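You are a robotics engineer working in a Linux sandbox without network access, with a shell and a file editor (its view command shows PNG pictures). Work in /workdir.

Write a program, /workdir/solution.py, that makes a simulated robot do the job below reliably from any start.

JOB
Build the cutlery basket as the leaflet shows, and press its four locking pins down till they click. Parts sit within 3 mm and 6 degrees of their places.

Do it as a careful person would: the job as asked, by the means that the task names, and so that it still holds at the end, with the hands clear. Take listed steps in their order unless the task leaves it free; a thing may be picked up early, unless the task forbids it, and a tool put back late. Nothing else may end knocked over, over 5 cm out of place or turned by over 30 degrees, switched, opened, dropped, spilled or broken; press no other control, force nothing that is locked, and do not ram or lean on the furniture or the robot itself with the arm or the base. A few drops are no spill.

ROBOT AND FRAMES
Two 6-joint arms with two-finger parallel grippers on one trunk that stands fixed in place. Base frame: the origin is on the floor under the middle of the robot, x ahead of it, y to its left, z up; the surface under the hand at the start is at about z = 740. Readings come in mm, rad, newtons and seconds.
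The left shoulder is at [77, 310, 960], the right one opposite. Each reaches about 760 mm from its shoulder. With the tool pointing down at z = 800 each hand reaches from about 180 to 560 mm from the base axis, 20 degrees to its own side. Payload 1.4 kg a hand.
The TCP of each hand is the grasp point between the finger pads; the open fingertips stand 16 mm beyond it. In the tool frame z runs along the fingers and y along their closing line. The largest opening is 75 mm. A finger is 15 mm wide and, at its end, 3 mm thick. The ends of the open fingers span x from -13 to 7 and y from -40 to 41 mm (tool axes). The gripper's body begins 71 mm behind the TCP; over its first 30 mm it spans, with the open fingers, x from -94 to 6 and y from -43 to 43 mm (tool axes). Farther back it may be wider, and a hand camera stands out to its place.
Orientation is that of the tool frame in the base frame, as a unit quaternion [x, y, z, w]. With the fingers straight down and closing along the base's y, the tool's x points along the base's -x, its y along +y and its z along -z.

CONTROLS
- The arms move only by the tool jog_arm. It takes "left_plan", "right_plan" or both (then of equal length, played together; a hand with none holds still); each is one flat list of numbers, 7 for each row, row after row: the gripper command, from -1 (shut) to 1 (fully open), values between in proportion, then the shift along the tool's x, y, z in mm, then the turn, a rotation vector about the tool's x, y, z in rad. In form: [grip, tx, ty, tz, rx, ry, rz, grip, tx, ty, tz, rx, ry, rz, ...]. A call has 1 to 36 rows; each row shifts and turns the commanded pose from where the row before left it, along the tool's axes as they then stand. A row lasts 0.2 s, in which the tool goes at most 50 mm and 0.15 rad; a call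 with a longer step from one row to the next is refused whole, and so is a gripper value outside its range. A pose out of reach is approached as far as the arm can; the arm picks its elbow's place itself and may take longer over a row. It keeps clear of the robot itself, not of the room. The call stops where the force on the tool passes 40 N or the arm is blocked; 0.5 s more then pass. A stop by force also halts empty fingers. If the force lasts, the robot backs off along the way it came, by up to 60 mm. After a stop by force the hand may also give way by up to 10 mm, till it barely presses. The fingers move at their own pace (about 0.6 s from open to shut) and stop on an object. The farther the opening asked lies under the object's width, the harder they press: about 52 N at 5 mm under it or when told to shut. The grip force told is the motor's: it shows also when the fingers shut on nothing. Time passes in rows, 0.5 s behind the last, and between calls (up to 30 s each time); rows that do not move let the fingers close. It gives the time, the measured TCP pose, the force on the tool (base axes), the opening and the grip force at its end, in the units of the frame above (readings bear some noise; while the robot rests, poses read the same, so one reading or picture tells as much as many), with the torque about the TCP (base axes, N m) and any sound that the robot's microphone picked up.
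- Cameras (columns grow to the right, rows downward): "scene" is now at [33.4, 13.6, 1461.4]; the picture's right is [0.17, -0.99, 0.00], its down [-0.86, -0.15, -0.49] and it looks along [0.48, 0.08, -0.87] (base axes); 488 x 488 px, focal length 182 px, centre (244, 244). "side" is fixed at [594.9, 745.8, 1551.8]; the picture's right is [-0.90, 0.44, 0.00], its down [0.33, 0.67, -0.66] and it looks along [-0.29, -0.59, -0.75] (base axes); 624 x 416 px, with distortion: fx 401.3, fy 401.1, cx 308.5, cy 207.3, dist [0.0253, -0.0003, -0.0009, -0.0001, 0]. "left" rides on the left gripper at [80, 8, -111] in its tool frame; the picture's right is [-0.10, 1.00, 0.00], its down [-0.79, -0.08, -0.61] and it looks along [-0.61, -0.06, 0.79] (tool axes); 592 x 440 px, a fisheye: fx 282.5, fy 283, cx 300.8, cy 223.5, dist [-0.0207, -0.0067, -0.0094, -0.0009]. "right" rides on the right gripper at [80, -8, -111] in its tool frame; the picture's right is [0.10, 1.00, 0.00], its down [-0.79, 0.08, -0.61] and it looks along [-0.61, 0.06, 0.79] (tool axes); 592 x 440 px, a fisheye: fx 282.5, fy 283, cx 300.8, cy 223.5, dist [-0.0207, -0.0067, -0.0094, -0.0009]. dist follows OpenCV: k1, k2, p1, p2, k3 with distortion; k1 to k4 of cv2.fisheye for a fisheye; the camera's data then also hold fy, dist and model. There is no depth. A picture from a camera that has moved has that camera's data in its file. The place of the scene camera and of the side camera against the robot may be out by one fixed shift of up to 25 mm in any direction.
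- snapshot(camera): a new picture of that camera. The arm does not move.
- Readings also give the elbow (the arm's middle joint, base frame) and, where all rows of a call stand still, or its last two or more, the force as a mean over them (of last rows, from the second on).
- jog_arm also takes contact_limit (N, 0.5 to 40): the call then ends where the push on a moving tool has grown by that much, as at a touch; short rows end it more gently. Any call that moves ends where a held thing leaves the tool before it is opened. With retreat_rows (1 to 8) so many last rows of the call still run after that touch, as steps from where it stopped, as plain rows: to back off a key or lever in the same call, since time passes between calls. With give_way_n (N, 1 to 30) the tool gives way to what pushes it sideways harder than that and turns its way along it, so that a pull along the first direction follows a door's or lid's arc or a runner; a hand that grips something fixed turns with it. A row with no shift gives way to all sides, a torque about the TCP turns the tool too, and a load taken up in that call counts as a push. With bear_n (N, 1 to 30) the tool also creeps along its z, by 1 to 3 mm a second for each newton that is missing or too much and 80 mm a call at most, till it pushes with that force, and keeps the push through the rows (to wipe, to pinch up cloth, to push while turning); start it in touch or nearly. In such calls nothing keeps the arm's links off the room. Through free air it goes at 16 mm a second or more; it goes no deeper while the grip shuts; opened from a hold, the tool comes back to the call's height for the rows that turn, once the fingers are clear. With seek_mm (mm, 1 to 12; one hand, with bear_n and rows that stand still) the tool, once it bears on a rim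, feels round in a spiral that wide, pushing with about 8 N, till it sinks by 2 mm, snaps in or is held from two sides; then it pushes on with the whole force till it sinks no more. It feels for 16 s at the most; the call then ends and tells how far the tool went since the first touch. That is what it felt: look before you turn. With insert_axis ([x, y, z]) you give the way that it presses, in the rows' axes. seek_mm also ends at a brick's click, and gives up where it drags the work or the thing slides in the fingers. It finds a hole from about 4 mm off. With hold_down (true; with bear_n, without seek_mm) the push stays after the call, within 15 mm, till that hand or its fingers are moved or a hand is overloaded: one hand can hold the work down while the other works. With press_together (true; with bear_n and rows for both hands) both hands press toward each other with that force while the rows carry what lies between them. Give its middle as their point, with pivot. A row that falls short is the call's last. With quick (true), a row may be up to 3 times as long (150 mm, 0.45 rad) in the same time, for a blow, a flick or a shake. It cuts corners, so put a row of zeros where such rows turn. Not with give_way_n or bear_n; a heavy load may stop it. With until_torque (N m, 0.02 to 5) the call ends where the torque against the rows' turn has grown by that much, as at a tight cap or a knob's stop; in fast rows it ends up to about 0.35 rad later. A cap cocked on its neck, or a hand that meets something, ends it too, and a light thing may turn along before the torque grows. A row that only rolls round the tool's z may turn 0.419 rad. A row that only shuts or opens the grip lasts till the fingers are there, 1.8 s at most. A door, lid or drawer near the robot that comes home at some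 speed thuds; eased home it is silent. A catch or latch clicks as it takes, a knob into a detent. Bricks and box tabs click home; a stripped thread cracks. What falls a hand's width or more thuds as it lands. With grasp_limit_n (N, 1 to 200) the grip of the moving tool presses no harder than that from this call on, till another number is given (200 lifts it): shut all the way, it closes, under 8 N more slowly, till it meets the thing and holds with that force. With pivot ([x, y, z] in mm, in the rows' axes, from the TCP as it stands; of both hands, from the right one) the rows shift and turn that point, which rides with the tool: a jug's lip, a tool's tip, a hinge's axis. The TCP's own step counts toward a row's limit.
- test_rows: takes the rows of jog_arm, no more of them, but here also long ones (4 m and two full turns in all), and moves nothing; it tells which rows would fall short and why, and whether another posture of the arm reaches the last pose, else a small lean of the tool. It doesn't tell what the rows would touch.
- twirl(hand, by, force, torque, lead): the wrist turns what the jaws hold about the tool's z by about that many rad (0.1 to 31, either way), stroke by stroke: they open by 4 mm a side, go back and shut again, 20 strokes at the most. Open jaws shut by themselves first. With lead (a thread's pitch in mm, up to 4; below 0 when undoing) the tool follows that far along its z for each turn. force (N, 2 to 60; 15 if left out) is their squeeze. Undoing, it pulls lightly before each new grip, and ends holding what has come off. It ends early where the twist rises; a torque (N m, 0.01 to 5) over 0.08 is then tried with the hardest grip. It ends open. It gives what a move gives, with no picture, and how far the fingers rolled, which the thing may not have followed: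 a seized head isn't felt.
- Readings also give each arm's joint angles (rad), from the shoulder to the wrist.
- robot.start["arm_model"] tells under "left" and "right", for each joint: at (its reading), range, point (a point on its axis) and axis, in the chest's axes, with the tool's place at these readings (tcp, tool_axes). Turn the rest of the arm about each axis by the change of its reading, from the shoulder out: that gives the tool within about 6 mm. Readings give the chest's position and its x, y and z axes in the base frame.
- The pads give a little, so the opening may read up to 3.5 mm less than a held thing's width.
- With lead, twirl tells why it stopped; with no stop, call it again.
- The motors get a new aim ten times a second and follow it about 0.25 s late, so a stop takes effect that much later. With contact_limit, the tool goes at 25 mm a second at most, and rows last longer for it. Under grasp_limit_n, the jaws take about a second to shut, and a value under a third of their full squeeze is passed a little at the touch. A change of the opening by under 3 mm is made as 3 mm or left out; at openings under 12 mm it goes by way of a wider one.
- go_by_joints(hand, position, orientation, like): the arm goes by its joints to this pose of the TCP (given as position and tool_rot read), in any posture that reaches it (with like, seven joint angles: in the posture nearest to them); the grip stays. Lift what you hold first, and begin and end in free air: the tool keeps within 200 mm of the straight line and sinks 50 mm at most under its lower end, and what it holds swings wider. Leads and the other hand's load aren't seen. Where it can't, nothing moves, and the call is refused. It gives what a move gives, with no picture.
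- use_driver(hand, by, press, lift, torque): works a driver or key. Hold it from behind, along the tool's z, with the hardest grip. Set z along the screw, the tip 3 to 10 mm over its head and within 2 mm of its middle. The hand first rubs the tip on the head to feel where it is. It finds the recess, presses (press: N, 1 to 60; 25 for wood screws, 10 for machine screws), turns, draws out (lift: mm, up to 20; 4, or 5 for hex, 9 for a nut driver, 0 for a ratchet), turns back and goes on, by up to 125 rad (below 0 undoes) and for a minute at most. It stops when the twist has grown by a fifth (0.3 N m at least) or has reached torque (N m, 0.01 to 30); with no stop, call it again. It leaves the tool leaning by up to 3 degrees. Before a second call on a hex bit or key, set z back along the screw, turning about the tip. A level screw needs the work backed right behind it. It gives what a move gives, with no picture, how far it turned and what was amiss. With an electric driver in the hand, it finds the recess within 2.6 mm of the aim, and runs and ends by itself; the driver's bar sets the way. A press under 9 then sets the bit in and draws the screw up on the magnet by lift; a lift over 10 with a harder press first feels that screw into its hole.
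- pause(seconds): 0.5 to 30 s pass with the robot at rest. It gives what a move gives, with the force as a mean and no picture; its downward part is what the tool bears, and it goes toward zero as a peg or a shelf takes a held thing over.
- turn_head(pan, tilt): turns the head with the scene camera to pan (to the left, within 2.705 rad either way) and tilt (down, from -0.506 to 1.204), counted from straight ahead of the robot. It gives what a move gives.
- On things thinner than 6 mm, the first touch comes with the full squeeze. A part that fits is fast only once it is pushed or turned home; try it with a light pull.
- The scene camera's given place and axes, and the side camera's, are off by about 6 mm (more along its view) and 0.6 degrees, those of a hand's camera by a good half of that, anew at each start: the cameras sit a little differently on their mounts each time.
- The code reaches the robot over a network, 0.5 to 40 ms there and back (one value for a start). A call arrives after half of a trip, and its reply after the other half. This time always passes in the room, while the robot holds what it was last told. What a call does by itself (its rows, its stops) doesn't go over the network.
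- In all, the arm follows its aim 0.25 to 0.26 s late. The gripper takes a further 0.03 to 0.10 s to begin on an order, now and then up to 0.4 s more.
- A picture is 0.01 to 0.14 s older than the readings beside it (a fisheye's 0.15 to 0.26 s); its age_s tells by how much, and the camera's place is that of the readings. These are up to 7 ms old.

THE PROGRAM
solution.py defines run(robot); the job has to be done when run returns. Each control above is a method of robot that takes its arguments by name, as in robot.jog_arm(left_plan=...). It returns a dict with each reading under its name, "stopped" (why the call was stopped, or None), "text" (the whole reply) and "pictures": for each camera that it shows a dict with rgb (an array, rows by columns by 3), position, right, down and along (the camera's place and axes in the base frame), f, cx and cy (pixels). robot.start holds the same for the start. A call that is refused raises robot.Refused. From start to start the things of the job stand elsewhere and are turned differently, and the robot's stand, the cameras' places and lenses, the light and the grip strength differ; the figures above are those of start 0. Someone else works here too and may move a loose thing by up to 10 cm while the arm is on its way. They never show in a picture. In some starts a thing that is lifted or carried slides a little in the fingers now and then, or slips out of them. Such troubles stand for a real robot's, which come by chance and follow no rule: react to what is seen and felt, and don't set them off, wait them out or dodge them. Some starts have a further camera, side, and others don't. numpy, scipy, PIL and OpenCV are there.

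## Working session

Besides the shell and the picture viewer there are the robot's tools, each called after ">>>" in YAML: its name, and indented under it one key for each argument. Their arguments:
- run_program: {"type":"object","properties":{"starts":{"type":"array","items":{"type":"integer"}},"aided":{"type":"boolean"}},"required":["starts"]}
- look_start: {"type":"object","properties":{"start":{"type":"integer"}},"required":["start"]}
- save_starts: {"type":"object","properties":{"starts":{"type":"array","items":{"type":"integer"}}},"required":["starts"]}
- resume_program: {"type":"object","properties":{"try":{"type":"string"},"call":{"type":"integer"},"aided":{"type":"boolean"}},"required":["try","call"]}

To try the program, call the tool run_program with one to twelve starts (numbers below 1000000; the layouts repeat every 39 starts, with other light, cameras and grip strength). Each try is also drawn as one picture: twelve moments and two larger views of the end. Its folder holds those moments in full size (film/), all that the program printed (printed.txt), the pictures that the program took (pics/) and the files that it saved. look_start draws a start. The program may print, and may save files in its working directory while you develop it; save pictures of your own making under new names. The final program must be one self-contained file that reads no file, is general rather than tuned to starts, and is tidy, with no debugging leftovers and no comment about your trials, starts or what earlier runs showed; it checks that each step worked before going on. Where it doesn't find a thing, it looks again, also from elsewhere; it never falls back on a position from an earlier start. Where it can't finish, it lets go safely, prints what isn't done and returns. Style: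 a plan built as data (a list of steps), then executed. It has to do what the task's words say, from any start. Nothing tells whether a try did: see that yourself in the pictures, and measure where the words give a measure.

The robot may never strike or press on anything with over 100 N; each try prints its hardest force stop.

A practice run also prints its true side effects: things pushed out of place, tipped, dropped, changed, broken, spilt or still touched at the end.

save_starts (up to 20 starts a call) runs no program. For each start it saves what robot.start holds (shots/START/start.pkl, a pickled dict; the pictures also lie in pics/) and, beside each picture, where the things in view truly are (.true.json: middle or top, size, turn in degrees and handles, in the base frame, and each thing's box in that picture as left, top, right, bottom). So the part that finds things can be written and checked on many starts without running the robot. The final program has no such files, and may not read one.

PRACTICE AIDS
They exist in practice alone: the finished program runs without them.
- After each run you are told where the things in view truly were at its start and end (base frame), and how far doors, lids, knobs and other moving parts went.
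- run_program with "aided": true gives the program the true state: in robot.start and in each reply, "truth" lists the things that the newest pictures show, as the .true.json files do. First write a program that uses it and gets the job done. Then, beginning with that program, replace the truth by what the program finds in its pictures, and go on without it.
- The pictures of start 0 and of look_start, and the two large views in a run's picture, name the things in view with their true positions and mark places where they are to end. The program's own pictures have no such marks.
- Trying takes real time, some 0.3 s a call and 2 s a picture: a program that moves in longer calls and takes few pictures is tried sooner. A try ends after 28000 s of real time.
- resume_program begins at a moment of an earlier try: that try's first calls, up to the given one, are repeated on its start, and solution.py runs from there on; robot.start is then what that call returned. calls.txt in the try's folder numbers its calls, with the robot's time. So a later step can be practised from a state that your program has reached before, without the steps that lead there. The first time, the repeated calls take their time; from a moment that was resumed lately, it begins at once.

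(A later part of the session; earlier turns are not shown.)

```bash
cd /workdir; wc -l src/*.py; cat src/i_work.py
```

```text
   199 src/a_base.py
   278 src/b_models.py
   205 src/c_view.py
   321 src/d_world.py
   380 src/e_find.py
   150 src/f_arm.py
   113 src/g_plan.py
   210 src/h_grips.py
   407 src/i_work.py
   378 src/j_job.py
  2641 total
# ---------------------------------------------------------------- looking, taking and fitting

PARKED = np.array([-0.75, 0, 1.55, 1.3, 1.57, 0])
DODGES = [(0, 0), (0, 0), (1.3, 0), (-0.7, 1.1), (-0.7, -1.1), (1.1, 1.9), (-2.2, 0), (1.1, -1.9)]
SEATING_FORCE, PIN_PLAY = 6, 39
FINGERTIP = np.array([PAD_X, 0, 15.5])
PADS = at(PAD_X, 0, 6)
SLIDE_DOUBT = np.array([1.0, 0.05, 1.0, 0.002, 0.018, 0.002])
COCKED_DOUBT = np.array([2.5, 0.7, 2.5, 0.05, 0.07, 0.05])
STRAY_DOUBTS = {**dict.fromkeys((*CARRIERS, "rail"), doubts(8, 0.1, 0.0003, 0.04)),
                **dict.fromkeys(("long divider", "short divider"), doubts(4, 4, 0.08, 0.04)),
                **dict.fromkeys(("post", "pin"), doubts(4, 4, 0.18, 0.001))}


class Worker:
    """The skills of the two arms."""

    def __init__(self, robot):
        self.robot, self.world = robot, World()
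        self.right, self.left = self.arms = [Arm(robot, side, self.world) for side in ("right", "left")]

    def other(self, arm):
        return self.left if arm is self.right else self.right

    def held(self, arm):
        return [thing for thing in self.world.things if thing.hand is arm]

    def cargo(self, arm):
        return [(thing.shape, thing.own_pose) for thing in self.held(arm)]

    def obstacles(self, arm):
        return self.world.solids([arm, *self.held(arm)])

    def travel(self, arm, joints):
        if abs(joints - arm.joints).max() > 0.06:
            arm.glide(way_to(arm, joints, self.obstacles(arm), self.cargo(arm)))

    def park(self, arm):
        self.travel(arm, PARKED)

    def slacken(self, thing, amount):
        """The held thing may have slid in the fingers."""
        self.world.loosen(thing, amount * SLIDE_DOUBT, thing.hand.tool() @ PADS)

    def picture(self, arm):
        return self.world.view_of(arm, self.robot.snapshot(camera=arm.side)["pictures"][arm.side])

    def look(self, arm, suspects=()):
        """Fits all that a new picture shows, the held things last.

        Where a loose thing seems to have moved, or a suspect divider that shows its face, a second picture
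        has to bear that out."""
        world, view = self.world, self.picture(arm)
        things = [thing for thing in world.things if not thing.hand and not thing.missing]
        rails = [rail for rail in world.of("rail") if rail in things and rail.base and rail.base.kind == "rail tray"]
        facing = [thing for thing in suspects if abs(unit(thing.place - view.pose[:3, 3]) @ thing.pose[:3, 1]) > 0.4]
        loose = [thing for thing in things if not thing.base and thing.kind in STRAY_DOUBTS] + rails + facing
        strays = [thing for thing in loose if norm(thing.place - view.pose[:3, 3]) < 380
                  and world.witness(view, thing, STRAY_DOUBTS[thing.kind], 0.62)]
        if strays:
            view = self.picture(arm)
        for thing in strays:
            world.reconsider(view, thing, STRAY_DOUBTS[thing.kind], 0.62)
        world.see(view, things)
        for thing in self.held(self.other(arm)):
            world.reconsider(view, thing, 8 * SLIDE_DOUBT, {"post": 0, "pin": 0.35}.get(thing.kind, 0.5), thing.hand.tool() @ PADS)
            world.see(view, [thing])
        for thing in self.held(arm):
            self.check_grip(view, thing)
        return view

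    def check_grip(self, view, thing):
        """Fits a held thing to its own hand's picture, which tells little of how a pin's shiny shaft leans."""
        sigmas = SLIDE_DOUBT * (8, 8, 8, 8, 1.5 if thing.kind == "pin" else 8, 8)
        self.world.reconsider(view, thing, sigmas, 0.62 if thing.kind == "post" else 0.42, thing.hand.tool() @ PADS)
        self.world.see(view, [thing])
        if not HANDLING[thing.kind].flat and thing.fit.points > 25 and thing.fit.support < 0.35:
            self.try_cocked(view, thing)

    def try_cocked(self, view, thing):
        """A round thing that doesn't show where it should may sit askew between the pads."""
        world, pose, cov = self.world, thing.own_pose, self.world.cov.copy()

        def backing(turn):
            cocked = PADS @ turned(turn) @ inverse(PADS) @ pose
            world.regrip(thing, cocked, adjoint(inverse(cocked) @ PADS) * COCKED_DOUBT)
            return world.backing([view], [thing]) - 0.25 * norm(turn)

        turns = combos(*[np.arange(-2, 3)] * 2) @ [0.14 * np.cross(Y, pose[:3, 2]), 0.2 * Y]
        if backing(max(turns, key=backing)) > 0.4:
            world.see(view, [thing])
        else:
            thing.own_pose, world.cov = pose, cov

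    def look_at(self, arm, target, distance, **wishes):
        """A picture of a place, or None if the arm can't take one."""
        joints = vantage(arm, np.array(target, float), self.obstacles(arm), self.cargo(arm), distance, **wishes)
        if joints is None:
            return None
        self.travel(arm, joints)
        return self.look(arm)

    def watch(self, arm, target, depth, afresh):
        """Has the other hand's camera look from the side at work that goes so deep; gives that arm in a list if it can.

        Afresh, it keeps away from where it has looked so far."""
        own, last = unit((target - arm.camera()[:3, 3]) * [1, 1, 0]), unit(target - self.other(arm).camera()[:3, 3])
        lower = Solids([(shape, moved(pose, -drop * Z)) for shape, pose in arm.parts() for drop in np.linspace(-35, depth + 15, 4)])
        try:
            seen = self.look_at(self.other(arm), target, 230, steepness=40 * DEG, keep_off=lower,
                                wish=lambda sights: 2 * dot(sights, own) ** 2 + 8 * afresh * np.exp(-8 * norm(sights - last) ** 2))
        except Trouble:
            seen = None
        return [self.other(arm)] if seen else []

    def expect(self, thing):
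        """The last picture must have shown the thing, or what rests on it."""
        fits = [rider.fit for rider in self.world.family(thing) if not rider.lost]
        if sum(fit.points * (fit.support - 0.38) for fit in fits) < -2:
            thing.lost = not thing.hand
            raise Trouble(f"the {thing.kind} isn't where it was")

    def hover(self, arm, goal, points, slack, watchers=()):
        """Comes to rest at a pose that depends on what is seen there, keeping higher till the arm gets it right."""
        error = 6.0
        for _ in range(5):
            spare = np.clip(1.5 * (error - 1), 0, 8)
            arm.run_in(raised(goal(), spare), points)
            error = norm(arm.miss(raised(goal(), spare), points) * [1, 1, 0.4]).max()
            for eye in (arm, *watchers):
                self.look(eye)
            if error < slack and norm(arm.miss(raised(goal(), spare), points)).max() < 3 * slack:
                break

    def take(self, errand):
        arm, thing, way, tips = errand.arm, errand.thing, HANDLING[errand.thing.kind], FINGERTIP[None]

        def goal(height=22):
            """However a round thing is seen to lean between the fingers, the tool leans as planned."""
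            tool = thing.pose @ errand.grip
            lean = 0 if way.flat else rotvec(tool[:3, :3].T @ planned[:3, :3])[1]
            return raised(tool @ PADS @ turned(lean * Y) @ inverse(PADS), height)

        arm.errand, arm.gap, giver, lift = errand, errand.gap, thing.hand, lift_for(self.world, thing)
        self.world.turn_over(thing, errand.turn)
        planned = thing.pose @ errand.grip
        if not giver:
            self.park(self.other(arm))
        self.travel(arm, arm.joints_for(goal(HOVER + 15))[0])
        self.world.loosen(thing, doubts(0.5, 0.2, 0.003 if way.flat else 0.025, 0.003) * (1 if thing.base else 2))
        self.look(arm)
        self.expect(thing)
        thing.misses.append(goal(0))
        self.hover(arm, goal, tips, np.clip((errand.gap - errand.width) / 7, 0.9, 1.8))
        self.expect(thing)
        arm.run_in(goal(), tips, 22)
        if norm(arm.miss(goal(0), tips)).max() > 6.5:
            raise Trouble(f"the fingers don't get round the {thing.kind}")
        arm.grip(0)
        if not arm.pinches():
            raise Trouble(f"the fingers have missed the {thing.kind}")
        thing.haunts = [thing.haunts[0] if giver else seat_of(thing), errand.seat]
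        thing.misses.pop()
        self.world.hand_over(thing, arm, np.zeros(6))
        self.centre(thing, errand.grip)
        if giver:
            giver.grip(giver.errand.gap)
            giver.slide(giver.tool() @ at(z=-45))
            return
        if lift > way.lift:
            self.tug(arm, thing)
        self.lift(arm, lift, () if thing.haunts[0].base else (8, 16, 32))

    def tug(self, arm, thing):
        """Makes sure that a divider comes free of the basket; one that takes the basket along is left in it."""
        arm.rise(15)
        self.look(arm)
        try:
            self.expect(*self.world.of("basket"))
        except Trouble:
            arm.rise(-15)
            arm.grip(arm.errand.gap)
            self.world.hand_over(thing, None, np.zeros(6))
            thing.lost = True
            raise

    def centre(self, thing, grip):
        """The pads have set the thing straight between them."""
        pose, flat = thing.own_pose, HANDLING[thing.kind].flat
        axis = pose[:3, :3] @ (grip[:3, 1] if flat else Z)
        turn = np.cross(axis, Y if flat else unit(axis * [1, 0, 1]))
        pivot = at(*apply(pose @ grip, (PAD_X, 0, 6)))
        pose = moved(pivot @ turned(turn) @ inverse(pivot) @ pose, -pivot[1, 3] * Y)
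        spread = adjoint(inverse(pose) @ pivot) * [1.0, 0.3, 0.7, 0.012, 0.025, 0.012]
        self.world.regrip(thing, pose, spread * (4 if thing.kind == "basket" else 1))

    def lift(self, arm, height, reaches):
        """Goes up, and aside by one of the reaches where something overhangs."""
        shifts = np.vstack([0 * X] + [reach * spins(8)[:, :3, 0] for reach in reaches])
        heights = np.append(np.linspace(5, 35, 7), np.linspace(36, height, 6))
        steps = np.outer(heights, Z) + np.minimum(heights / 20, 1)[:, None] * shifts[:, None]
        paths, margins = arm.joints_for(moved(arm.tool(), steps))
        gaps = clearance(arm, paths, arm.opening, self.obstacles(arm), self.cargo(arm))
        costs = (np.maximum(9 - gaps, 0) ** 2).mean(1) + 0.3 * norm(shifts) + 100 * (margins.min(1) < 0.02)
        arm.glide(paths[costs.argmin()], 20)

    def back_off(self, arm):
        """Goes up; an arm at the end of its reach has to come nearer for that."""
        if arm.joints_for(raised(arm.tool(), 40))[1] > 0:
            arm.rise(40)
        else:
            self.lift(arm, 40, (15, 30, 60))

    def carry(self, arm, thing, seat, gap):
        """Brings the held thing over a seat; gives the turn in which it will sit there."""
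        way = HANDLING[thing.kind]
        turn, _ = Stances(arm, seat.pose, way.upright_turns, inverse(thing.own_pose)[None], [gap], seat.depth + HOVER,
                          self.world.solids([*self.arms, thing])).best(0)
        if turn is None:
            raise Trouble(f"the {arm.side} arm can't reach the seat of the {thing.kind}")
        turn = way.upright_turns[turn]
        self.park(self.other(arm))
        self.travel(arm, arm.joints_for(moved(seat.pose @ turn @ inverse(thing.own_pose), (seat.depth + HOVER) * Z))[0])
        if not arm.pinches():
            raise Trouble(f"the {thing.kind} has slipped out")
        self.slacken(thing, 1.5)
        self.look(arm)
        if seat.base:
            self.expect(seat.base)
        return turn

    def set_down(self, arm, thing, seat, gap):
        """Puts the held basket down on the table, without much care for its place."""
        turn = self.carry(arm, thing, Seat(None, seat.pose), gap)
        arm.slide(moved(seat.pose @ turn @ arm.errand.grip, -3 * Z), 8)
        landed = at(*thing.place[:2], TABLE, yaw_of(thing.pose))
        arm.grip(gap)
        self.world.put(thing, landed, doubts(5, 0.2, 0.0005, 0.03))
        thing.haunts = []
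        arm.rise(HOVER + 15)
        self.look(arm)
        self.expect(thing)

    def fit_in(self, arm, thing, seat, gap):
        """Slides the held thing into a seat, trying a little to each side where it meets the rim."""
        way, turn = HANDLING[thing.kind], self.carry(arm, thing, seat, gap)

        def goal(height, dodge=(0, 0)):
            return moved(seat.pose @ turn @ inverse(thing.own_pose), (*dodge, height))

        def points():
            return apply(thing.own_pose, way.points) if seat.catch else PADS[None, :3, 3]

        def watch(afresh=False):
            return self.watch(arm, apply(goal(seat.depth), points()).mean(0) + (30 if seat.proud else 10) * Z, seat.depth, afresh)

        def sinks(depth):
            arm.push(3, points().mean(0))
            self.slacken(thing, 0.5)
            if seat.base:
                self.world.loosen(seat.base, doubts(0.6, 0.05, 0.0003, 0.003))
            for eye in [arm] + watchers:
                self.look(eye)
            miss = arm.miss(goal(seat.depth - depth), points())
            return -miss[:, 2].min() < 2.5 and norm(miss[:, :2]).max() < 11

        def slides():
            arm.push(0, points().mean(0), rests=0)
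            arm.slide(goal(seat.depth - 20), 10)
            return sinks(16)

        watchers = watch() if seat.proud or way.flat else []
        for attempt, dodge in enumerate(DODGES):
            self.hover(arm, lambda: goal(seat.depth + 6, dodge), points(), 0.9, watchers)
            if watchers and attempt % 3 == 2:
                watchers = watch(afresh=True)
            elif seat.catch and not watchers and (attempt or self.world.doubt(thing, seat.base, way.points)[:2].max() > 0.7):
                watchers = watch()
            arm.run_in(goal(seat.depth + 1, dodge), points(), 1 + seat.catch)
            if sinks(seat.catch) and (not seat.proud or slides()) or not seat.catch:
                break
            arm.rise(seat.depth + 20 + arm.miss(goal(0), points())[:, 2].max())
            self.slacken(thing, 1.5)
            for eye in watchers:
                self.look(eye)
        else:
            raise Trouble(f"the {thing.kind} won't go in")
        arm.heard = ""
        try:
            if seat.proud:
                arm.push(0, points().mean(0), rests=0)
                arm.slide(goal(seat.depth - PIN_PLAY), 10)
            if seat.catch:
                arm.push(SEATING_FORCE if seat.proud else 3, points().mean(0), rests=0)
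                arm.slide(goal(-1), 10)
                arm.push(SEATING_FORCE, points().mean(0))
            arm.push(0, points().mean(0))
        finally:
            thing.locked = "snap" in arm.heard
            self.let_go(arm, thing, seat, turn, gap)
        for eye in watchers + [arm]:
            self.look(eye, [thing] * ("divider" in thing.kind))
        self.expect(thing)
        if not seat.catch:
            self.look_across(arm, thing, doubts(1, 1, 0.06, 0.001))
        elif not seat.holds(thing):
            thing.lost, thing.haunts = True, [seat]
            raise Trouble(f"the {thing.kind} isn't in its seat")

    def let_go(self, arm, thing, seat, turn, gap):
        """A seat that has caught a thing tells its place better than the hand does."""
        if seat.catch:
            height = seat.misfit(thing)[:, 2].mean() - seat.proud
            self.world.put(thing, moved(seat.pose @ turn, np.clip(height, -seat.proud, seat.depth) * Z), doubts(0.4, 2.5, 0.012, 0.003), seat.base)
            self.world.loosen(seat.base, doubts(1.5, 0.05, 0.0003, 0.006))
        else:
            self.world.hand_over(thing, None, doubts(3, 3, 0.1, 0.001))
        thing.haunts = []
        arm.grip(gap)
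        arm.rise(HOVER)

    def look_across(self, arm, thing, sigmas):
        """A look from the side tells how a thing leans and how deep it sits."""
        divider = "divider" in thing.kind
        lengthwise = thing.pose[:2, 0 if divider else 2]
        self.park(self.other(arm))
        self.world.loosen(thing, sigmas)
        if self.look_at(arm, thing.place + 70 * divider * Z, 210, steepness=50 * DEG,
                        wish=lambda sights: 6 * (sights[:, :2] @ lengthwise) ** 2):
            self.expect(thing)

    def pass_on(self, arm, thing, seat, gap):
        """Holds a thing up, and has the other hand take it from there."""
        self.carry(arm, thing, seat, gap)
        if not self.transfer([thing], seat.onward):
            raise Trouble(f"the {seat.taker.side} hand can't take the {thing.kind} over")

    def deliver(self, errand, seat):
        skill = self.pass_on if seat.taker else self.set_down if errand.thing.kind == "basket" else self.fit_in
        skill(errand.arm, errand.thing, seat, errand.gap)

    def transfer(self, things, seats, limit=np.inf):
        """Takes one of the things to one of the seats; tells whether a hand can do that at a cost under the limit."""
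        idle = [arm for arm in self.arms if not self.held(arm)]
        errand = best_errand(self.world, idle, things, seats, limit) if things and seats else None
        if errand:
            self.take(errand)
            self.deliver(errand, errand.seat)
        return bool(errand)

    def press_stance(self, thing, place):
        """The arm and the tool's pose to press on a place; leaning fingers skid ahead, so they start short of it."""
        tilts = np.array([0, -12, 12, -24, 24, -36, 36]) * DEG
        grips = np.array([moved(pinch(0 * Z, tilt, FINGERTIP[2]), 6 * abs(tilt) * Z) for tilt in tilts])
        options = []
        for arm in self.arms:
            stances = Stances(arm, at(*place), spins(12), grips, 0 * tilts, HOVER, self.world.solids([*self.arms, thing]))
            for grip in range(len(grips)):
                turn, cost = stances.best(grip)
                options.append((cost + 0.4 * grip, arm, stances.poses[grip, turn or 0]))
        cost, *stance = min(options, key=lambda option: option[0])
        if cost == np.inf:
            raise Trouble(f"no hand can press on the {thing.kind}")
        return stance

    def press(self, thing, seat, end, forces):
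        """Presses one end of a thing down its seat with the shut fingertips, harder and harder till it snaps."""
        spot, tip = HANDLING[thing.kind].spots[end], FINGERTIP
        arm, pose = self.press_stance(thing, apply(thing.pose, spot))
        stance = moved(pose, -apply(thing.pose, spot))

        def goal(height):
            return moved(stance, apply(thing.pose, spot) + height * Z)

        self.park(self.other(arm))
        arm.gap = 40
        self.travel(arm, arm.joints_for(goal(HOVER))[0])
        self.world.loosen(thing, doubts(0.3, 0.5 + seat.misfit(thing)[end, 2] / 8, 0.015, 0.001))
        self.look(arm)
        thing.haunts = [seat]
        self.expect(thing)
        arm.grip(0)
        for _ in range(3):
            arm.run_in(goal(8), tip[None])
            if norm(arm.miss(goal(8), tip)) < 2:
                break
        arm.run_in(goal(2), tip[None], 5)
        arm.heard, forces, sunk, travel = "", list(forces), 0.0, max(seat.misfit(thing)[end, 2], 0)
        while forces and "snap" not in arm.heard:
            arm.push(forces[0], tip, rests=0)
            arm.slide(goal(-min(sunk + 14, travel + 2)), 4)
            *aside, depth = arm.miss(goal(0), tip)
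            if np.hypot(*aside) > 15 or depth > travel + 10:
                break
            forces, sunk = forces[int(depth < sunk + 3):], max(depth, sunk)
        thing.locked |= "snap" in arm.heard
        thing.own_pose = moved(thing.pose, -(travel if thing.locked else min(sunk, travel)) * Z)
        self.world.loosen(thing, doubts(0.3, 2 if thing.locked else 2 + travel / 4, 0.012, 0.003))
        self.world.loosen(thing.root, doubts(1, 0.05, 0.0003, 0.004))
        arm.push(0, tip, rests=0)
        arm.rise(HOVER + arm.miss(goal(0), tip)[2])
        arm.grip(40)
        self.look(arm)
        self.expect(thing)
        thing.haunts = []
```

```bash
cd /workdir; cat src/j_job.py
```

```text
# ---------------------------------------------------------------- the job

LOOKS = {"right": [(330, -350), (500, -350), (500, -50), (350, -50)], "left": [(330, 300), (500, 300), (450, 100)]}
NEAR_EDGE, FAR_EDGE, SHIFT_REACH = (200, -650), (800, 600), 104
PIN_PROUD = 10.0
PRESS_FORCES = (9, 14, 19, 24, 30)
COST_LIMITS = (14, 20, np.inf)


def slab(top):
    """Stands for whatever may lie on the table unseen."""
    shape = Shape(DARK)
    shape.solid((0, -900, 700), (1200, 900, top))
    return shape, np.eye(4)


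def fallen_top(kind):
    """How high a fallen thing may reach; a flat one can come to stand on the basket."""
    return 880 if kind in FACES else 822


class Job(Worker):
    """The steps of the job.  Each does only what is still missing, so it can be tried again."""

    def __init__(self, robot):
        super().__init__(robot)
        self.dice, self.setbacks, self.views = np.random.default_rng(0), 0, []
        self.basket = self.rail_tray = None

    def scan(self, arm, targets, distance, unseen, **wishes):
        """Pictures of places on the table; after a setback they are taken from elsewhere."""
        if len(targets):
            self.park(self.other(arm))
        self.world.fixtures += unseen
        try:
            astray = self.dice.normal(size=(len(targets), 2)) * 25 * min(self.setbacks, 2)
            views = [self.look_at(arm, (*target, TABLE + 20), distance, **wishes) for target in targets + astray]
        finally:
            del self.world.fixtures[1:]
        return [view for view in views if view]

    def survey(self):
        world = self.world
        world.forget()
        unseen = [slab(850)] + [(SHAPES["leaflet"], at(530, y, TABLE) @ turned(LEAFLET_LEAN * Y)) for y in (-200, 200)]
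        for arm in self.arms:
            arm.reset_aim()
        self.views = [view for arm in self.arms for view in self.scan(arm, LOOKS[arm.side], 330, unseen)]
        for kind in GUESSES:
            thing = world.add(kind, np.eye(4), np.ones(6))
            if not discover(world, self.views, thing):
                raise Trouble(f"the {kind} isn't found")
            if kind == "long divider":
                tray = self.add_tray("divider tray", thing, -CLIP_ROWS[1], doubts(1.5, 0.1, 0.0003, 0.01))
                for y in np.delete(CLIP_ROWS, 1):
                    world.add("long divider" if y < 0 else "short divider", tray.pose @ at(0, y, TRAY_FLOOR),
                              doubts(1.5, 0.3, 0.02, 0.01), tray)
                self.settle_rows(tray)
            if kind == "rail":
                self.rail_tray = tray = self.add_tray("rail tray", thing, 0, doubts(2, 0.1, 0.0003, 0.02))
                for x in RACK_HOLES:
                    world.add("pin", tray.pose @ at(x, PIN_RACK_Y, 8), doubts(0.7, 0.5, 0.03, 0.001), tray)
            world.study(self.views, world.things[world.things.index(thing):])
        if min(world.backing([view], world.things) for view in self.views) < 0.4 - 0.08 * self.setbacks:
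            raise Trouble("the pictures of the table don't agree")
        self.basket = world.of("basket")[0]
        for _ in range(4):
            world.add("post", self.rail_tray.pose @ at(25, 50), np.ones(6)).lost = True

    def add_tray(self, kind, part, y, sigmas):
        tray = self.world.add(kind, part.pose @ at(0, y, -TRAY_FLOOR), sigmas, part)
        part.base, tray.base = tray, None
        return tray

    def settle_rows(self, tray):
        """The divider that was found may be either of the two yellow ones."""
        options, scores = [tray.pose @ at(0, y) for y in CLIP_ROWS[1:4]], []
        for pose in options:
            self.world.put(tray, pose, doubts(3, 0.1, 0.0003, 0.015))
            scores.append(self.world.backing(self.views, self.world.family(tray)))
        self.world.put(tray, options[np.argmax(scores)], doubts(4, 0.1, 0.0003, 0.02))
        for divider in self.world.family(tray):
            self.world.loosen(divider, doubts(1.2, 0, 0.015, 0.008))

    def known(self):
        return self.world.placed(self.arms)

    def lost(self, kind):
        return [thing for thing in self.world.of(kind) if thing.lost]

    def count_posts(self):
        """Finds the posts: those in the rack, then those that lie or stand about."""
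        world, tray = self.world, self.rail_tray
        views = self.scan(self.right, apply(tray.pose, [(-50, 60, 0), (70, 60, 0)])[:, :2], 250, [slab(822)])
        for seat in self.free(self.rack_seats(), "post"):
            score, pose = try_shape(views + self.views[:4], SHAPES["post"], seat.pose, POST_DOUBT, Solids(self.known()))
            for post in self.lost("post")[:int(score > 0.48 and norm(pose[:3, 3] - seat.pose[:3, 3]) < 5)]:
                world.put(post, seat.pose, doubts(0.7, 0.3, 0.01, 0.001), tray)
                post.lost = False
        for view in views:
            world.see(view, [post for post in world.of("post") if not post.lost])
        self.search("post", tray.place[:2] + (25, 50), (215, 170), views)

    def search(self, kind, middle, reach, views):
        """Looks for the lost parts of a kind round a place, and looks again where it is in doubt."""
        reach = np.add(reach, 50 * min(self.setbacks, 3))
        low, high = np.maximum(middle - reach, NEAR_EDGE), np.minimum(middle + reach, FAR_EDGE)
        targets = low + (high - low) * [(0.15, 0.28), (0.15, 0.8), (0.5, 0.8), (0.82, 0.8), (0.82, 0.28)]
        for bar, steepness in ((0.75, 90), (0.68, 65), (0.55, 90)):
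            lost = self.lost(kind)
            if not lost:
                return
            for arm, own in ((self.right, targets[:, 1] < 150), (self.left, targets[:, 1] >= 150)):
                views = views + self.scan(arm, targets[own], 250, [slab(fallen_top(kind))], steepness=steepness * DEG)
            found = FINDERS[kind](kind, views, low, high, self.known())[:len(lost) + 1]
            for thing, (score, pose) in zip(lost, found):
                if score > bar:
                    self.world.put(thing, pose, doubts(2, 2.5, 0.05, 0.02 * (kind in FACES)))
                    thing.lost, thing.haunts, thing.misses = False, [], []
            targets = np.array([pose[:2, 3] for score, pose in found if score <= bar] or [middle])
        if self.lost(kind):
            raise Trouble(f"a {kind} isn't found")

    def rack_seats(self):
        return [Seat(self.rail_tray, at(x, POST_RACK_Y, POST_RACK_HIGH + SHOULDER_AT), SPIGOT, 7) for x in RACK_HOLES]

    def stages(self, kind):
        """Places to change the grip.  A flat thing is held up between the arms; a post or pin
        is leant on the rail or the pin rack, or laid down in the open."""
        tray, solids = self.rail_tray, self.world.solids(self.arms)
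        if kind in FACES:
            return [Seat(None, at(x, 0, 900, yaw * DEG) @ turned(-taker.outward * lean * DEG * X), taker=taker)
                    for taker in self.arms for x, yaw, lean in combos((400,), (-40, -20, 0, 20, 40), (30,)) if kind != "rail"]
        if kind == "post":
            leaning = [at(x, 80, 25.5) @ turned(-64 * DEG * X) for x in RACK_HOLES]
            leaning += [at(-112, y, 25.5) @ turned(-64 * DEG * Y) for y in (-62, 62)]
            lying, headings = at(z=POST_RADIUS) @ turned(90 * DEG * Y), spins(8)[:4]
        else:
            feet = [at(x, -108, 7, 90 * DEG) for x in (-50, 0, 50)] + [at(-159, PIN_RACK_Y, 7), at(159, PIN_RACK_Y, 7, np.pi)]
            leaning = [foot @ turned(55.5 * DEG * Y) for foot in feet]
            lying, headings = at(-60, 0, PIN_RADIUS) @ turned(84.7 * DEG * Y), spins(8)
        stages = [Seat(tray, pose) for pose in leaning if all(
            norm(thing.place - (tray.pose @ pose)[:3, 3]) > 32 for thing in self.world.of(kind))]
        spots = tray.place * [1, 1, 0] + combos(np.arange(-110, 140, 12), np.arange(190, 520, 12), [TABLE])
        room = np.minimum(solids.distance(spots + 12 * Z), 90) - abs(spots[:, 1]) / 20
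        return stages + [Seat(None, at(*spots[room.argmax()]) @ heading @ lying) for heading in headings if room.max() > 35]

    def seats(self, kind):
        """The basket's seats for a kind of part, those farthest from the robot first."""
        basket, top = self.basket, BASKET_HIGH + 2 * SHOULDER_AT
        return sorted({
            "long divider": [Seat(basket, at(0, y, FLOOR), BASKET_HIGH - FLOOR, 9) for y in LONG_SLOTS],
            "short divider": [Seat(basket, at(x, 0, FLOOR, np.pi / 2), BASKET_HIGH - FLOOR, 9) for x in SHORT_SLOTS],
            "post": [Seat(basket, at(*corner, BASKET_HIGH + SHOULDER_AT), SPIGOT, 7) for corner in CORNERS],
            "rail": [Seat(basket, at(z=top), SPIGOT, 7)],
            "pin": [Seat(basket, at(*corner, top + RAIL_HIGH + HEAD_HIGH - PIN_LONG + PIN_PROUD),
                         PIN_LONG - HEAD_HIGH - PIN_PROUD - 1.5, 8, PIN_PROUD) for corner in CORNERS],
        }[kind], key=lambda seat: -seat.pose[0, 3])

    def free(self, seats, kind):
        return [seat for seat in seats if not any(map(seat.holds, self.world.of(kind)))]

    def spare(self, seats, kind):
        return [thing for thing in self.world.of(kind) if not any(seat.holds(thing) for seat in seats)]

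    def fill(self, things, seats, limits):
        """Takes one of the things to a seat, or puts it down where it can be gripped better; tells whether it could."""
        kind, stages = things[0].kind, []
        for limit in limits:
            if self.transfer(things, seats[:1], limit) or self.transfer(things, seats[1:], limit):
                return True
            if not stages:
                stages = self.stages(kind)
                for stage in stages:
                    onward = best_errand(self.world, [stage.taker] if stage.taker else self.arms, [Thing(kind, stage.pose, None, None)], seats[:2], 18)
                    stage.toll, stage.onward = onward.cost / 2 if onward else np.inf, seats
            if self.transfer(things, [stage for stage in stages if stage.toll < limit], 0.9 * limit):
                return True
        return False

    def gather_posts(self, count, limits):
        """Stands loose posts in the rack till it holds so many, or none of them can be taken at these costs."""
        rack = self.rack_seats()
        for _ in range(6):
            loose = self.spare(rack, "post")
            if len(loose) <= 4 - count or not self.fill(loose, self.free(rack, "post"), limits):
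                return

    def building_sites(self):
        """Places for the basket, the handiest first; None stands for where it is."""
        basket = self.basket
        front = min(apply(tray.pose, np.insert(combos((-1, 1), (-1, 1)) * TRAY_HALF, 2, 0, axis=1))[:, 0].min()
                    for tray in self.world.of("rail tray", "divider tray"))
        sites = np.array([at(x, y, TABLE, yaw) for x, y, yaw in combos(
            np.arange(320, 560, 15), basket.place[1] + np.arange(-75, 76, 15), np.arange(-60, 120, 15) * DEG)])
        rim = apply(sites, basket.shape.edges[np.isclose(basket.shape.edges[:, 2], 0.7), :3][::2] + 6 * Z)
        sites, rim = (each[rim[..., 0].min(1) > max(front - 10, 225)] for each in (sites, rim))
        sites = sites[self.world.solids([*self.arms, basket]).distance(rim).min(1) > 12]
        sites = np.vstack([[basket.pose], sites[np.argsort(sites[:, 0, 3])][:250]])
        turns = wrap(np.arctan2(sites[:, 1, 0], sites[:, 0, 0]) - yaw_of(basket.pose), np.pi)
        costs = 1.0 + norm(sites[:, :3, 3] - basket.place) / 200 + abs(turns)
        costs[0] = -1.0
        for post in self.spare(self.rack_seats(), "post"):
            gaps = norm(np.maximum(abs(apply(inverse(sites), [post.place])[:, 0, :2]) - BASKET_HALF, 0))
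            costs += np.maximum(110 - gaps, 0) / 12
        for kind in ("long divider", "short divider", "rail", "pin"):
            way, starts = HANDLING[kind], np.array([thing.pose for thing in self.world.of(kind)])
            picks = [way.costs + reach_costs(arm, way, starts, way.lift).max(0) for arm in self.arms]
            for seat in self.seats(kind):
                costs += np.min([(pick + reach_costs(arm, way, sites @ seat.offset, seat.depth + HOVER)).min(1)
                                 for arm, pick in zip(self.arms, picks)], 0)
        return [sites[i] if i else None for i in np.argsort(costs)[:8]]

    def bring_basket(self):
        for site in self.building_sites():
            if site is None or self.transfer([self.basket], [Seat(None, site)]):
                return

    def install(self, kind, count):
        """Fits parts of a kind till the basket holds so many."""
        seats = self.seats(kind)
        for _ in range(5):
            free, spare = self.free(seats, kind), self.spare(seats, kind)
            if len(seats) - len(free) >= count:
                return self.settle(kind) if kind != "pin" else None
            if not spare:
                self.world.of(kind)[self.setbacks % len(seats)].lost = True
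                raise Trouble(f"a {kind} is missing")
            spare = [thing for thing in spare if kind in FACES and "tray" not in thing.root.kind] or spare
            if not self.fill(spare, free, COST_LIMITS):
                spare[self.setbacks % len(spare)].lost = True
                raise Trouble(f"no hand can take a {kind} to its seat")
        raise Trouble(f"the {kind} doesn't stay in its seat")

    def seated(self, kind):
        return [(thing, seat) for seat in self.seats(kind) for thing in self.world.of(kind) if seat.holds(thing)]

    def settle(self, kind):
        """Presses down what stands too high, also when seen from the side."""
        for thing, seat in self.seated(kind):
            for _ in range(3):
                if seat.misfit(thing)[:, 2].max() >= 2.5 + self.setbacks:
                    self.look_across(self.left if thing.place[1] > 0 else self.right, thing, doubts(0.3, 2.5, 0.012, 0.001))
                heights = seat.misfit(thing)[:, 2]
                if heights.max() < 2.5 + self.setbacks:
                    break
                self.press(thing, seat, heights.argmax(), PRESS_FORCES[:2 + self.setbacks])
            else:
                raise Trouble(f"the {kind} doesn't go right down")

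    def lock_pins(self, count):
        """Presses pins down till so many have clicked."""
        for pin, seat in self.seated("pin")[:count]:
            if not pin.locked:
                self.press(pin, seat, 0, PRESS_FORCES)
                pin.locked |= pin.fit.used and seat.misfit(pin)[0, 2] < 1 and self.setbacks > 2
                if not pin.locked:
                    raise Trouble("a pin hasn't clicked")

    def inspect(self):
        """Looks at the finished basket from both sides."""
        for arm in self.arms:
            self.park(self.other(arm))
            self.look_at(arm, self.basket.place + 100 * Z, 280, steepness=65 * DEG)
        for kind, count in PARTS[:-1]:
            if self.free(self.seats(kind), kind):
                raise Trouble(f"a {kind} is out of its seat")
        self.install(*PARTS[-1])
        self.lock_pins(4)

    def withdraw(self):
        for arm in self.arms:
            self.park(arm)

    def look_round(self, thing, haunts):
        """Pictures from above and aslant of the places where a lost thing has been."""
        places = [thing.place[:2]]
        for seat in haunts:
            if min(norm(seat.pose[:2, 3] - place) for place in places) > 80:
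                places.append(seat.pose[:2, 3])
        top = max(apply(rider.pose, rider.shape.balls()[:, :3])[:, 2].max() for rider in self.world.family(thing.root))
        unseen, views = [slab(fallen_top(thing.kind) if thing.haunts else max(822, top + 15))], []
        for arm in sorted(self.arms, key=lambda arm: 300 * len(self.held(arm)) - arm.outward * thing.place[1]):
            for steepness in (90, 55) if len(views) < 2 else ():
                views += self.scan(arm, np.array(places), 300 if thing.root.kind in CARRIERS else 250, unseen, steepness=steepness * DEG)
        if not views:
            raise Trouble(f"no camera can look for the {thing.kind}")
        return views

    def find_again(self, thing):
        """Looks for a lost thing where it has been, and then round about."""
        world, root, haunts = self.world, thing.root, thing.haunts or [seat_of(thing)]
        views = self.look_round(thing, haunts)
        if root is not thing and world.backing(views, [root]) < 0.45:
            sweep(world, views, root, seat_of(root), SHIFT_REACH)
        reaches = (0,) if thing.kind in FINDERS else (0, SHIFT_REACH)
        if any(sweep(world, views, thing, seat, reach) for reach in reaches for seat in haunts):
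            thing.lost, thing.haunts = False, []
        elif thing.kind in FINDERS:
            places = np.array([thing.place[:2]] + [seat.pose[:2, 3] for seat in haunts])
            self.search(thing.kind, places.mean(0), np.ptp(places, axis=0) / 2 + SHIFT_REACH + 20, views)
        else:
            raise Trouble(f"the {thing.kind} is lost")
        for view in views:
            world.see(view, world.family(thing.root))

    def recover(self):
        """Frees the arms, finds what is lost, and fits or puts back what a hand still holds."""
        for arm in self.arms:
            for thing in self.held(arm):
                if not arm.pinches():
                    self.world.hand_over(thing, None, np.zeros(6))
                    thing.lost = True
            if not self.held(arm):
                arm.grip(max(arm.gap, 32))
            for least in (12, 6, 6):
                if clearance(arm, arm.joints, arm.gap, self.world.solids(self.arms + self.held(arm)), self.cargo(arm)) < least:
                    self.back_off(arm)
            arm.reset_aim()
        if self.setbacks > 1:
            self.world.mistrust()
        for thing in self.world.things:
            if thing.lost:
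                self.find_again(thing)
        for arm in self.arms:
            for thing in self.held(arm):
                self.deliver(arm.errand, arm.errand.seat if self.setbacks < 3 else thing.haunts[0])

    def attempt(self, step, *arguments):
        """Tries a step till it has worked; tells whether it has."""
        for self.setbacks in range(7):
            try:
                self.world.daring = min(self.setbacks, 3)
                if self.setbacks:
                    self.recover()
                step(self, *arguments)
                return True
            except (Trouble, self.robot.Refused) as trouble:
                print(f"Setback: {trouble}")
        return False

    def give_up(self):
        """Lowers what a hand still holds till it rests, lets go and withdraws."""
        for arm in self.arms:
            for thing in self.held(arm):
                for _ in range(60):
                    goal = moved(arm.tool(), -8 * Z)
                    arm.slide(goal)
                    if norm(arm.miss(goal, FINGERTIP)) > 5:
                        break
                self.world.hand_over(thing, None, np.zeros(6))
                arm.grip(40)
                arm.rise(50)
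        self.withdraw()


PARTS = (("long divider", 2), ("short divider", 3), ("post", 4), ("rail", 1), ("pin", 4))
PLAN = [
    ("find the basket, the trays and their parts", Job.survey),
    ("find the posts", Job.count_posts),
    *((f"rack post {count} if it is easy to take", Job.gather_posts, count, COST_LIMITS[:2]) for count in range(1, 5)),
    ("bring the basket within reach", Job.bring_basket),
    *((f"rack post {count}", Job.gather_posts, count, COST_LIMITS) for count in range(1, 5)),
    *((f"fit {kind} {count} of {total}", Job.install, kind, count) for kind, total in PARTS for count in range(1, total + 1)),
    *((f"press pin {count} of 4 till it clicks", Job.lock_pins, count) for count in range(1, 5)),
    ("check the basket", Job.inspect),
    ("take the hands away", Job.withdraw),
]


def run(robot):
    job = Job(robot)
    for done, (_, *step) in enumerate(PLAN):
        if not job.attempt(*step):
            print("Not done: " + "; ".join(text for text, *_ in PLAN[done:]))
            job.attempt(Job.give_up)
            return
    print("The basket is built and its four pins are locked.")
```

```bash
cd /workdir; cat src/f_arm.py
```

```text
# ---------------------------------------------------------------- moving an arm

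STIFFNESS = np.array([80, 80, 80, 10, 10, 10]) * 1000.0
FRICTION = np.array([0.009, 0.021, 0.015, 0.013, 0.012, 0.009])
LEAST_RUN = np.array([0.012, 0.02, 0.025, 0.025, 0.02, 0.02])
RUN_UP, RUN_SHARES = 20.0, np.array([0.7, 0.4, 0.2, 0.08, 0.0])
WIDEST = 75.0


def strides(poses):
    """The shift and the turn from each pose to the next."""
    steps = inverse(poses[:-1]) @ poses[1:]
    return np.hstack([steps[:, :3, 3], rotvec(steps[:, :3, :3])])


def raised(tool, height):
    """The tool's pose moved as nearly upward as the plane between its fingers allows."""
    return moved(tool, np.asarray(height)[..., None] * unit(Z - tool[..., 2:3, 1] * tool[..., :3, 1]))


class Arm(Hand):
    """The joints are springs with friction, so each one's aim has to lead it."""

    def __init__(self, robot, side, world):
        super().__init__(side, world, robot.start)
        self.robot, self.gap, self.errand = robot, WIDEST, None
        self.lags, self.runs, self.heard = np.array([-FRICTION, FRICTION]), np.zeros(6), ""
        self.adopt(self.joints)

    def take_in(self, reply):
        for hand in self.world.hands:
            hand.read(reply)
        self.heard += reply["text"]
        self.reply = reply

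    def adopt(self, joints):
        """The robot now aims at these joint angles."""
        self.aim, self.strain, self.command = joints.copy(), np.zeros(6), forward(self.side, joints)

    def reset_aim(self):
        """After a stop the robot's aim isn't known, and the lags that were learnt may be wrong."""
        self.lags = np.array([-FRICTION, FRICTION])
        for swing in (0, 0.06, 0.15):
            self.adopt(self.joints - swing * np.eye(6)[0])
            with contextlib.suppress(self.robot.Refused):
                return self.take_in(self.robot.go_by_joints(
                    hand=self.side, position=self.command[:3, 3].tolist(), like=np.insert(self.aim, 2, 0).tolist(),
                    orientation=Rotation.from_matrix(self.command[:3, :3]).as_quat().tolist()))
        self.adopt(self.joints)

    def play(self, aims, rests=1):
        """Sends joint aims as rows, rounded as the robot takes them."""
        aims = np.vstack([self.aim, np.clip(np.reshape(aims, (-1, 6)), JOINT_LOW + 0.01, JOINT_HIGH - 0.01)])
        for _ in range(2):
            steps = strides(forward(self.side, aims))
            parts = np.ceil(np.maximum(norm(steps[:, :3]) / 45, norm(steps[:, 3:]) / 0.135) + 1e-9).astype(int)
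            aims = np.vstack([aims[:1]] + [np.linspace(a, b, n + 1)[1:] for a, b, n in zip(aims, aims[1:], parts)])
        rows = []
        for aim in aims[1:]:
            step = strides(np.array([self.command, forward(self.side, aim)]))[0]
            rows.append(np.append(step[:3].round(1), step[3:].round(4)))
            self.command = nudged(self.command, rows[-1])
        rows = np.insert(np.reshape(rows + [np.zeros(6)] * rests, (-1, 6)), 0, 2 * self.gap / WIDEST - 1, axis=1)
        for first in range(0, len(rows), 36):
            self.take_in(self.robot.jog_arm(**{self.side + "_plan": rows[first:first + 36].ravel().tolist()}))
            if self.reply["stopped"]:
                self.adopt(self.joints)
                raise Trouble(f"the {self.side} arm was {self.reply['stopped']}")
            if "out of reach" in self.reply["text"]:
                self.reset_aim()
                raise Trouble(f"the {self.side} arm fell short of its aim")
        self.aim = aims[-1]

    def lead(self):
        return self.aim - self.strain - self.joints

    def lag(self, step):
        return np.where(step > 0, self.lags[1], self.lags[0])

    def glide(self, path, pace=35.0):
        """Follows a path of joint angles, starting and ending gently; a push is kept up on the way."""
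        path = np.vstack([self.joints, path])
        steps = strides(forward(self.side, path))
        done = np.cumsum([0, *np.maximum(norm(steps[:, :3]), 330 * norm(steps[:, 3:])) + 1e-6])
        marks = [0.0]
        while marks[-1] < done[-1]:
            marks.append(marks[-1] + min(pace, 5 + marks[-1], 2.5 + 0.45 * (done[-1] - marks[-1])))
        path = np.transpose([np.interp(marks, done, angles) for angles in path.T])
        lead, aims = self.lead(), []
        for step, joints in zip(np.diff(path, axis=0), path[1:]):
            lead = lead + np.clip(abs(step) / 0.001 - 0.3, 0, 1) * (self.lag(step) - lead)
            aims.append(joints + lead + self.strain)
        self.play(aims, rests=2)

    def slide(self, goal, pace=20.0):
        """Takes the tool straight to a pose."""
        self.glide(self.joints_for(between(self.tool(), goal, np.linspace(0, 1, 9)[1:]))[0], pace)

    def rise(self, height):
        self.strain = np.zeros(6)
        self.slide(raised(self.tool(), height))

    def run_in(self, goal, points, beyond=0.0):
        """Comes down to a pose, or on past it, with all joints moving, so that none of them sticks.

        A run that ends at the pose tells how far the joints lag."""
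        joints, margin = self.joints_for(goal)
        if margin < 0:
            raise Trouble(f"the {self.side} arm can't reach its goal")
        start = raised(goal, RUN_UP)
        back, signs = self.joints_for(start)[0] - joints, combos(*[(-1, 1)] * 6)
        for trend in (back, joints - self.joints_for(raised(goal, -RUN_UP))[0]):
            signs = np.where(abs(trend) < 0.25 * LEAST_RUN, signs, np.sign(trend))
        runs = signs * np.maximum(abs(back), LEAST_RUN)
        astray = norm(apply(self.tool_at(joints + runs), points) - apply(start, points)).max(1)
        back = runs[(astray + 0.7 * (signs * self.runs < 0).sum(1)).argmin()]
        path = [joints + share * back for share in RUN_SHARES]
        path += [self.joints_for(raised(goal, -depth))[0] for depth in np.linspace(0, beyond, 1 + int(np.ceil(beyond / 2.5)))[1:]]
        self.runs, self.strain = back, np.zeros(6)
        self.play([joints + back + self.lag(back)] * 2 + list(path + self.lag(-back)), rests=2)
        if not beyond:
            error = joints - self.joints
            self.lags[(back < 0).astype(int), np.arange(6)] += np.where(abs(error) > 0.003, 0.8, 0.45) * error
            self.lags = np.clip(self.lags, [-FRICTION - 0.04, FRICTION - 0.04], [0.04 - FRICTION, FRICTION + 0.04])

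    def torques(self, force, point):
        """What it takes of the joints to push down so hard with a point that rides with the tool."""
        joints = self.joints + self.errors[:6] + self.errors[6:12] * gravity_loads(self.side, self.joints)
        place = apply(forward(self.side, joints), point)
        return np.concatenate([-force * Z, np.cross(place, -force * Z)]) @ joint_motions(self.side, joints)

    def push(self, force, point, rests=2):
        """Winds up the joints' springs till they push down with that force."""
        strain = self.torques(force, point) / STIFFNESS
        rows = 2 + int(abs(strain - self.strain).max() / 0.025)
        self.play(self.aim - self.strain + np.linspace(self.strain, strain, rows + 1)[1:], rests)
        self.strain = strain

    def grip(self, gap):
        self.gap = gap
        self.play([], rests=2)

    def pinches(self):
        return self.gap == 0 and max(self.errand.width - 4.5, 1.5) < self.opening < self.errand.width + 3

    def miss(self, goal, points):
        """How far points that ride with the tool are from where the goal pose has them."""
        return apply(goal, points) - apply(self.tool(), points)
```

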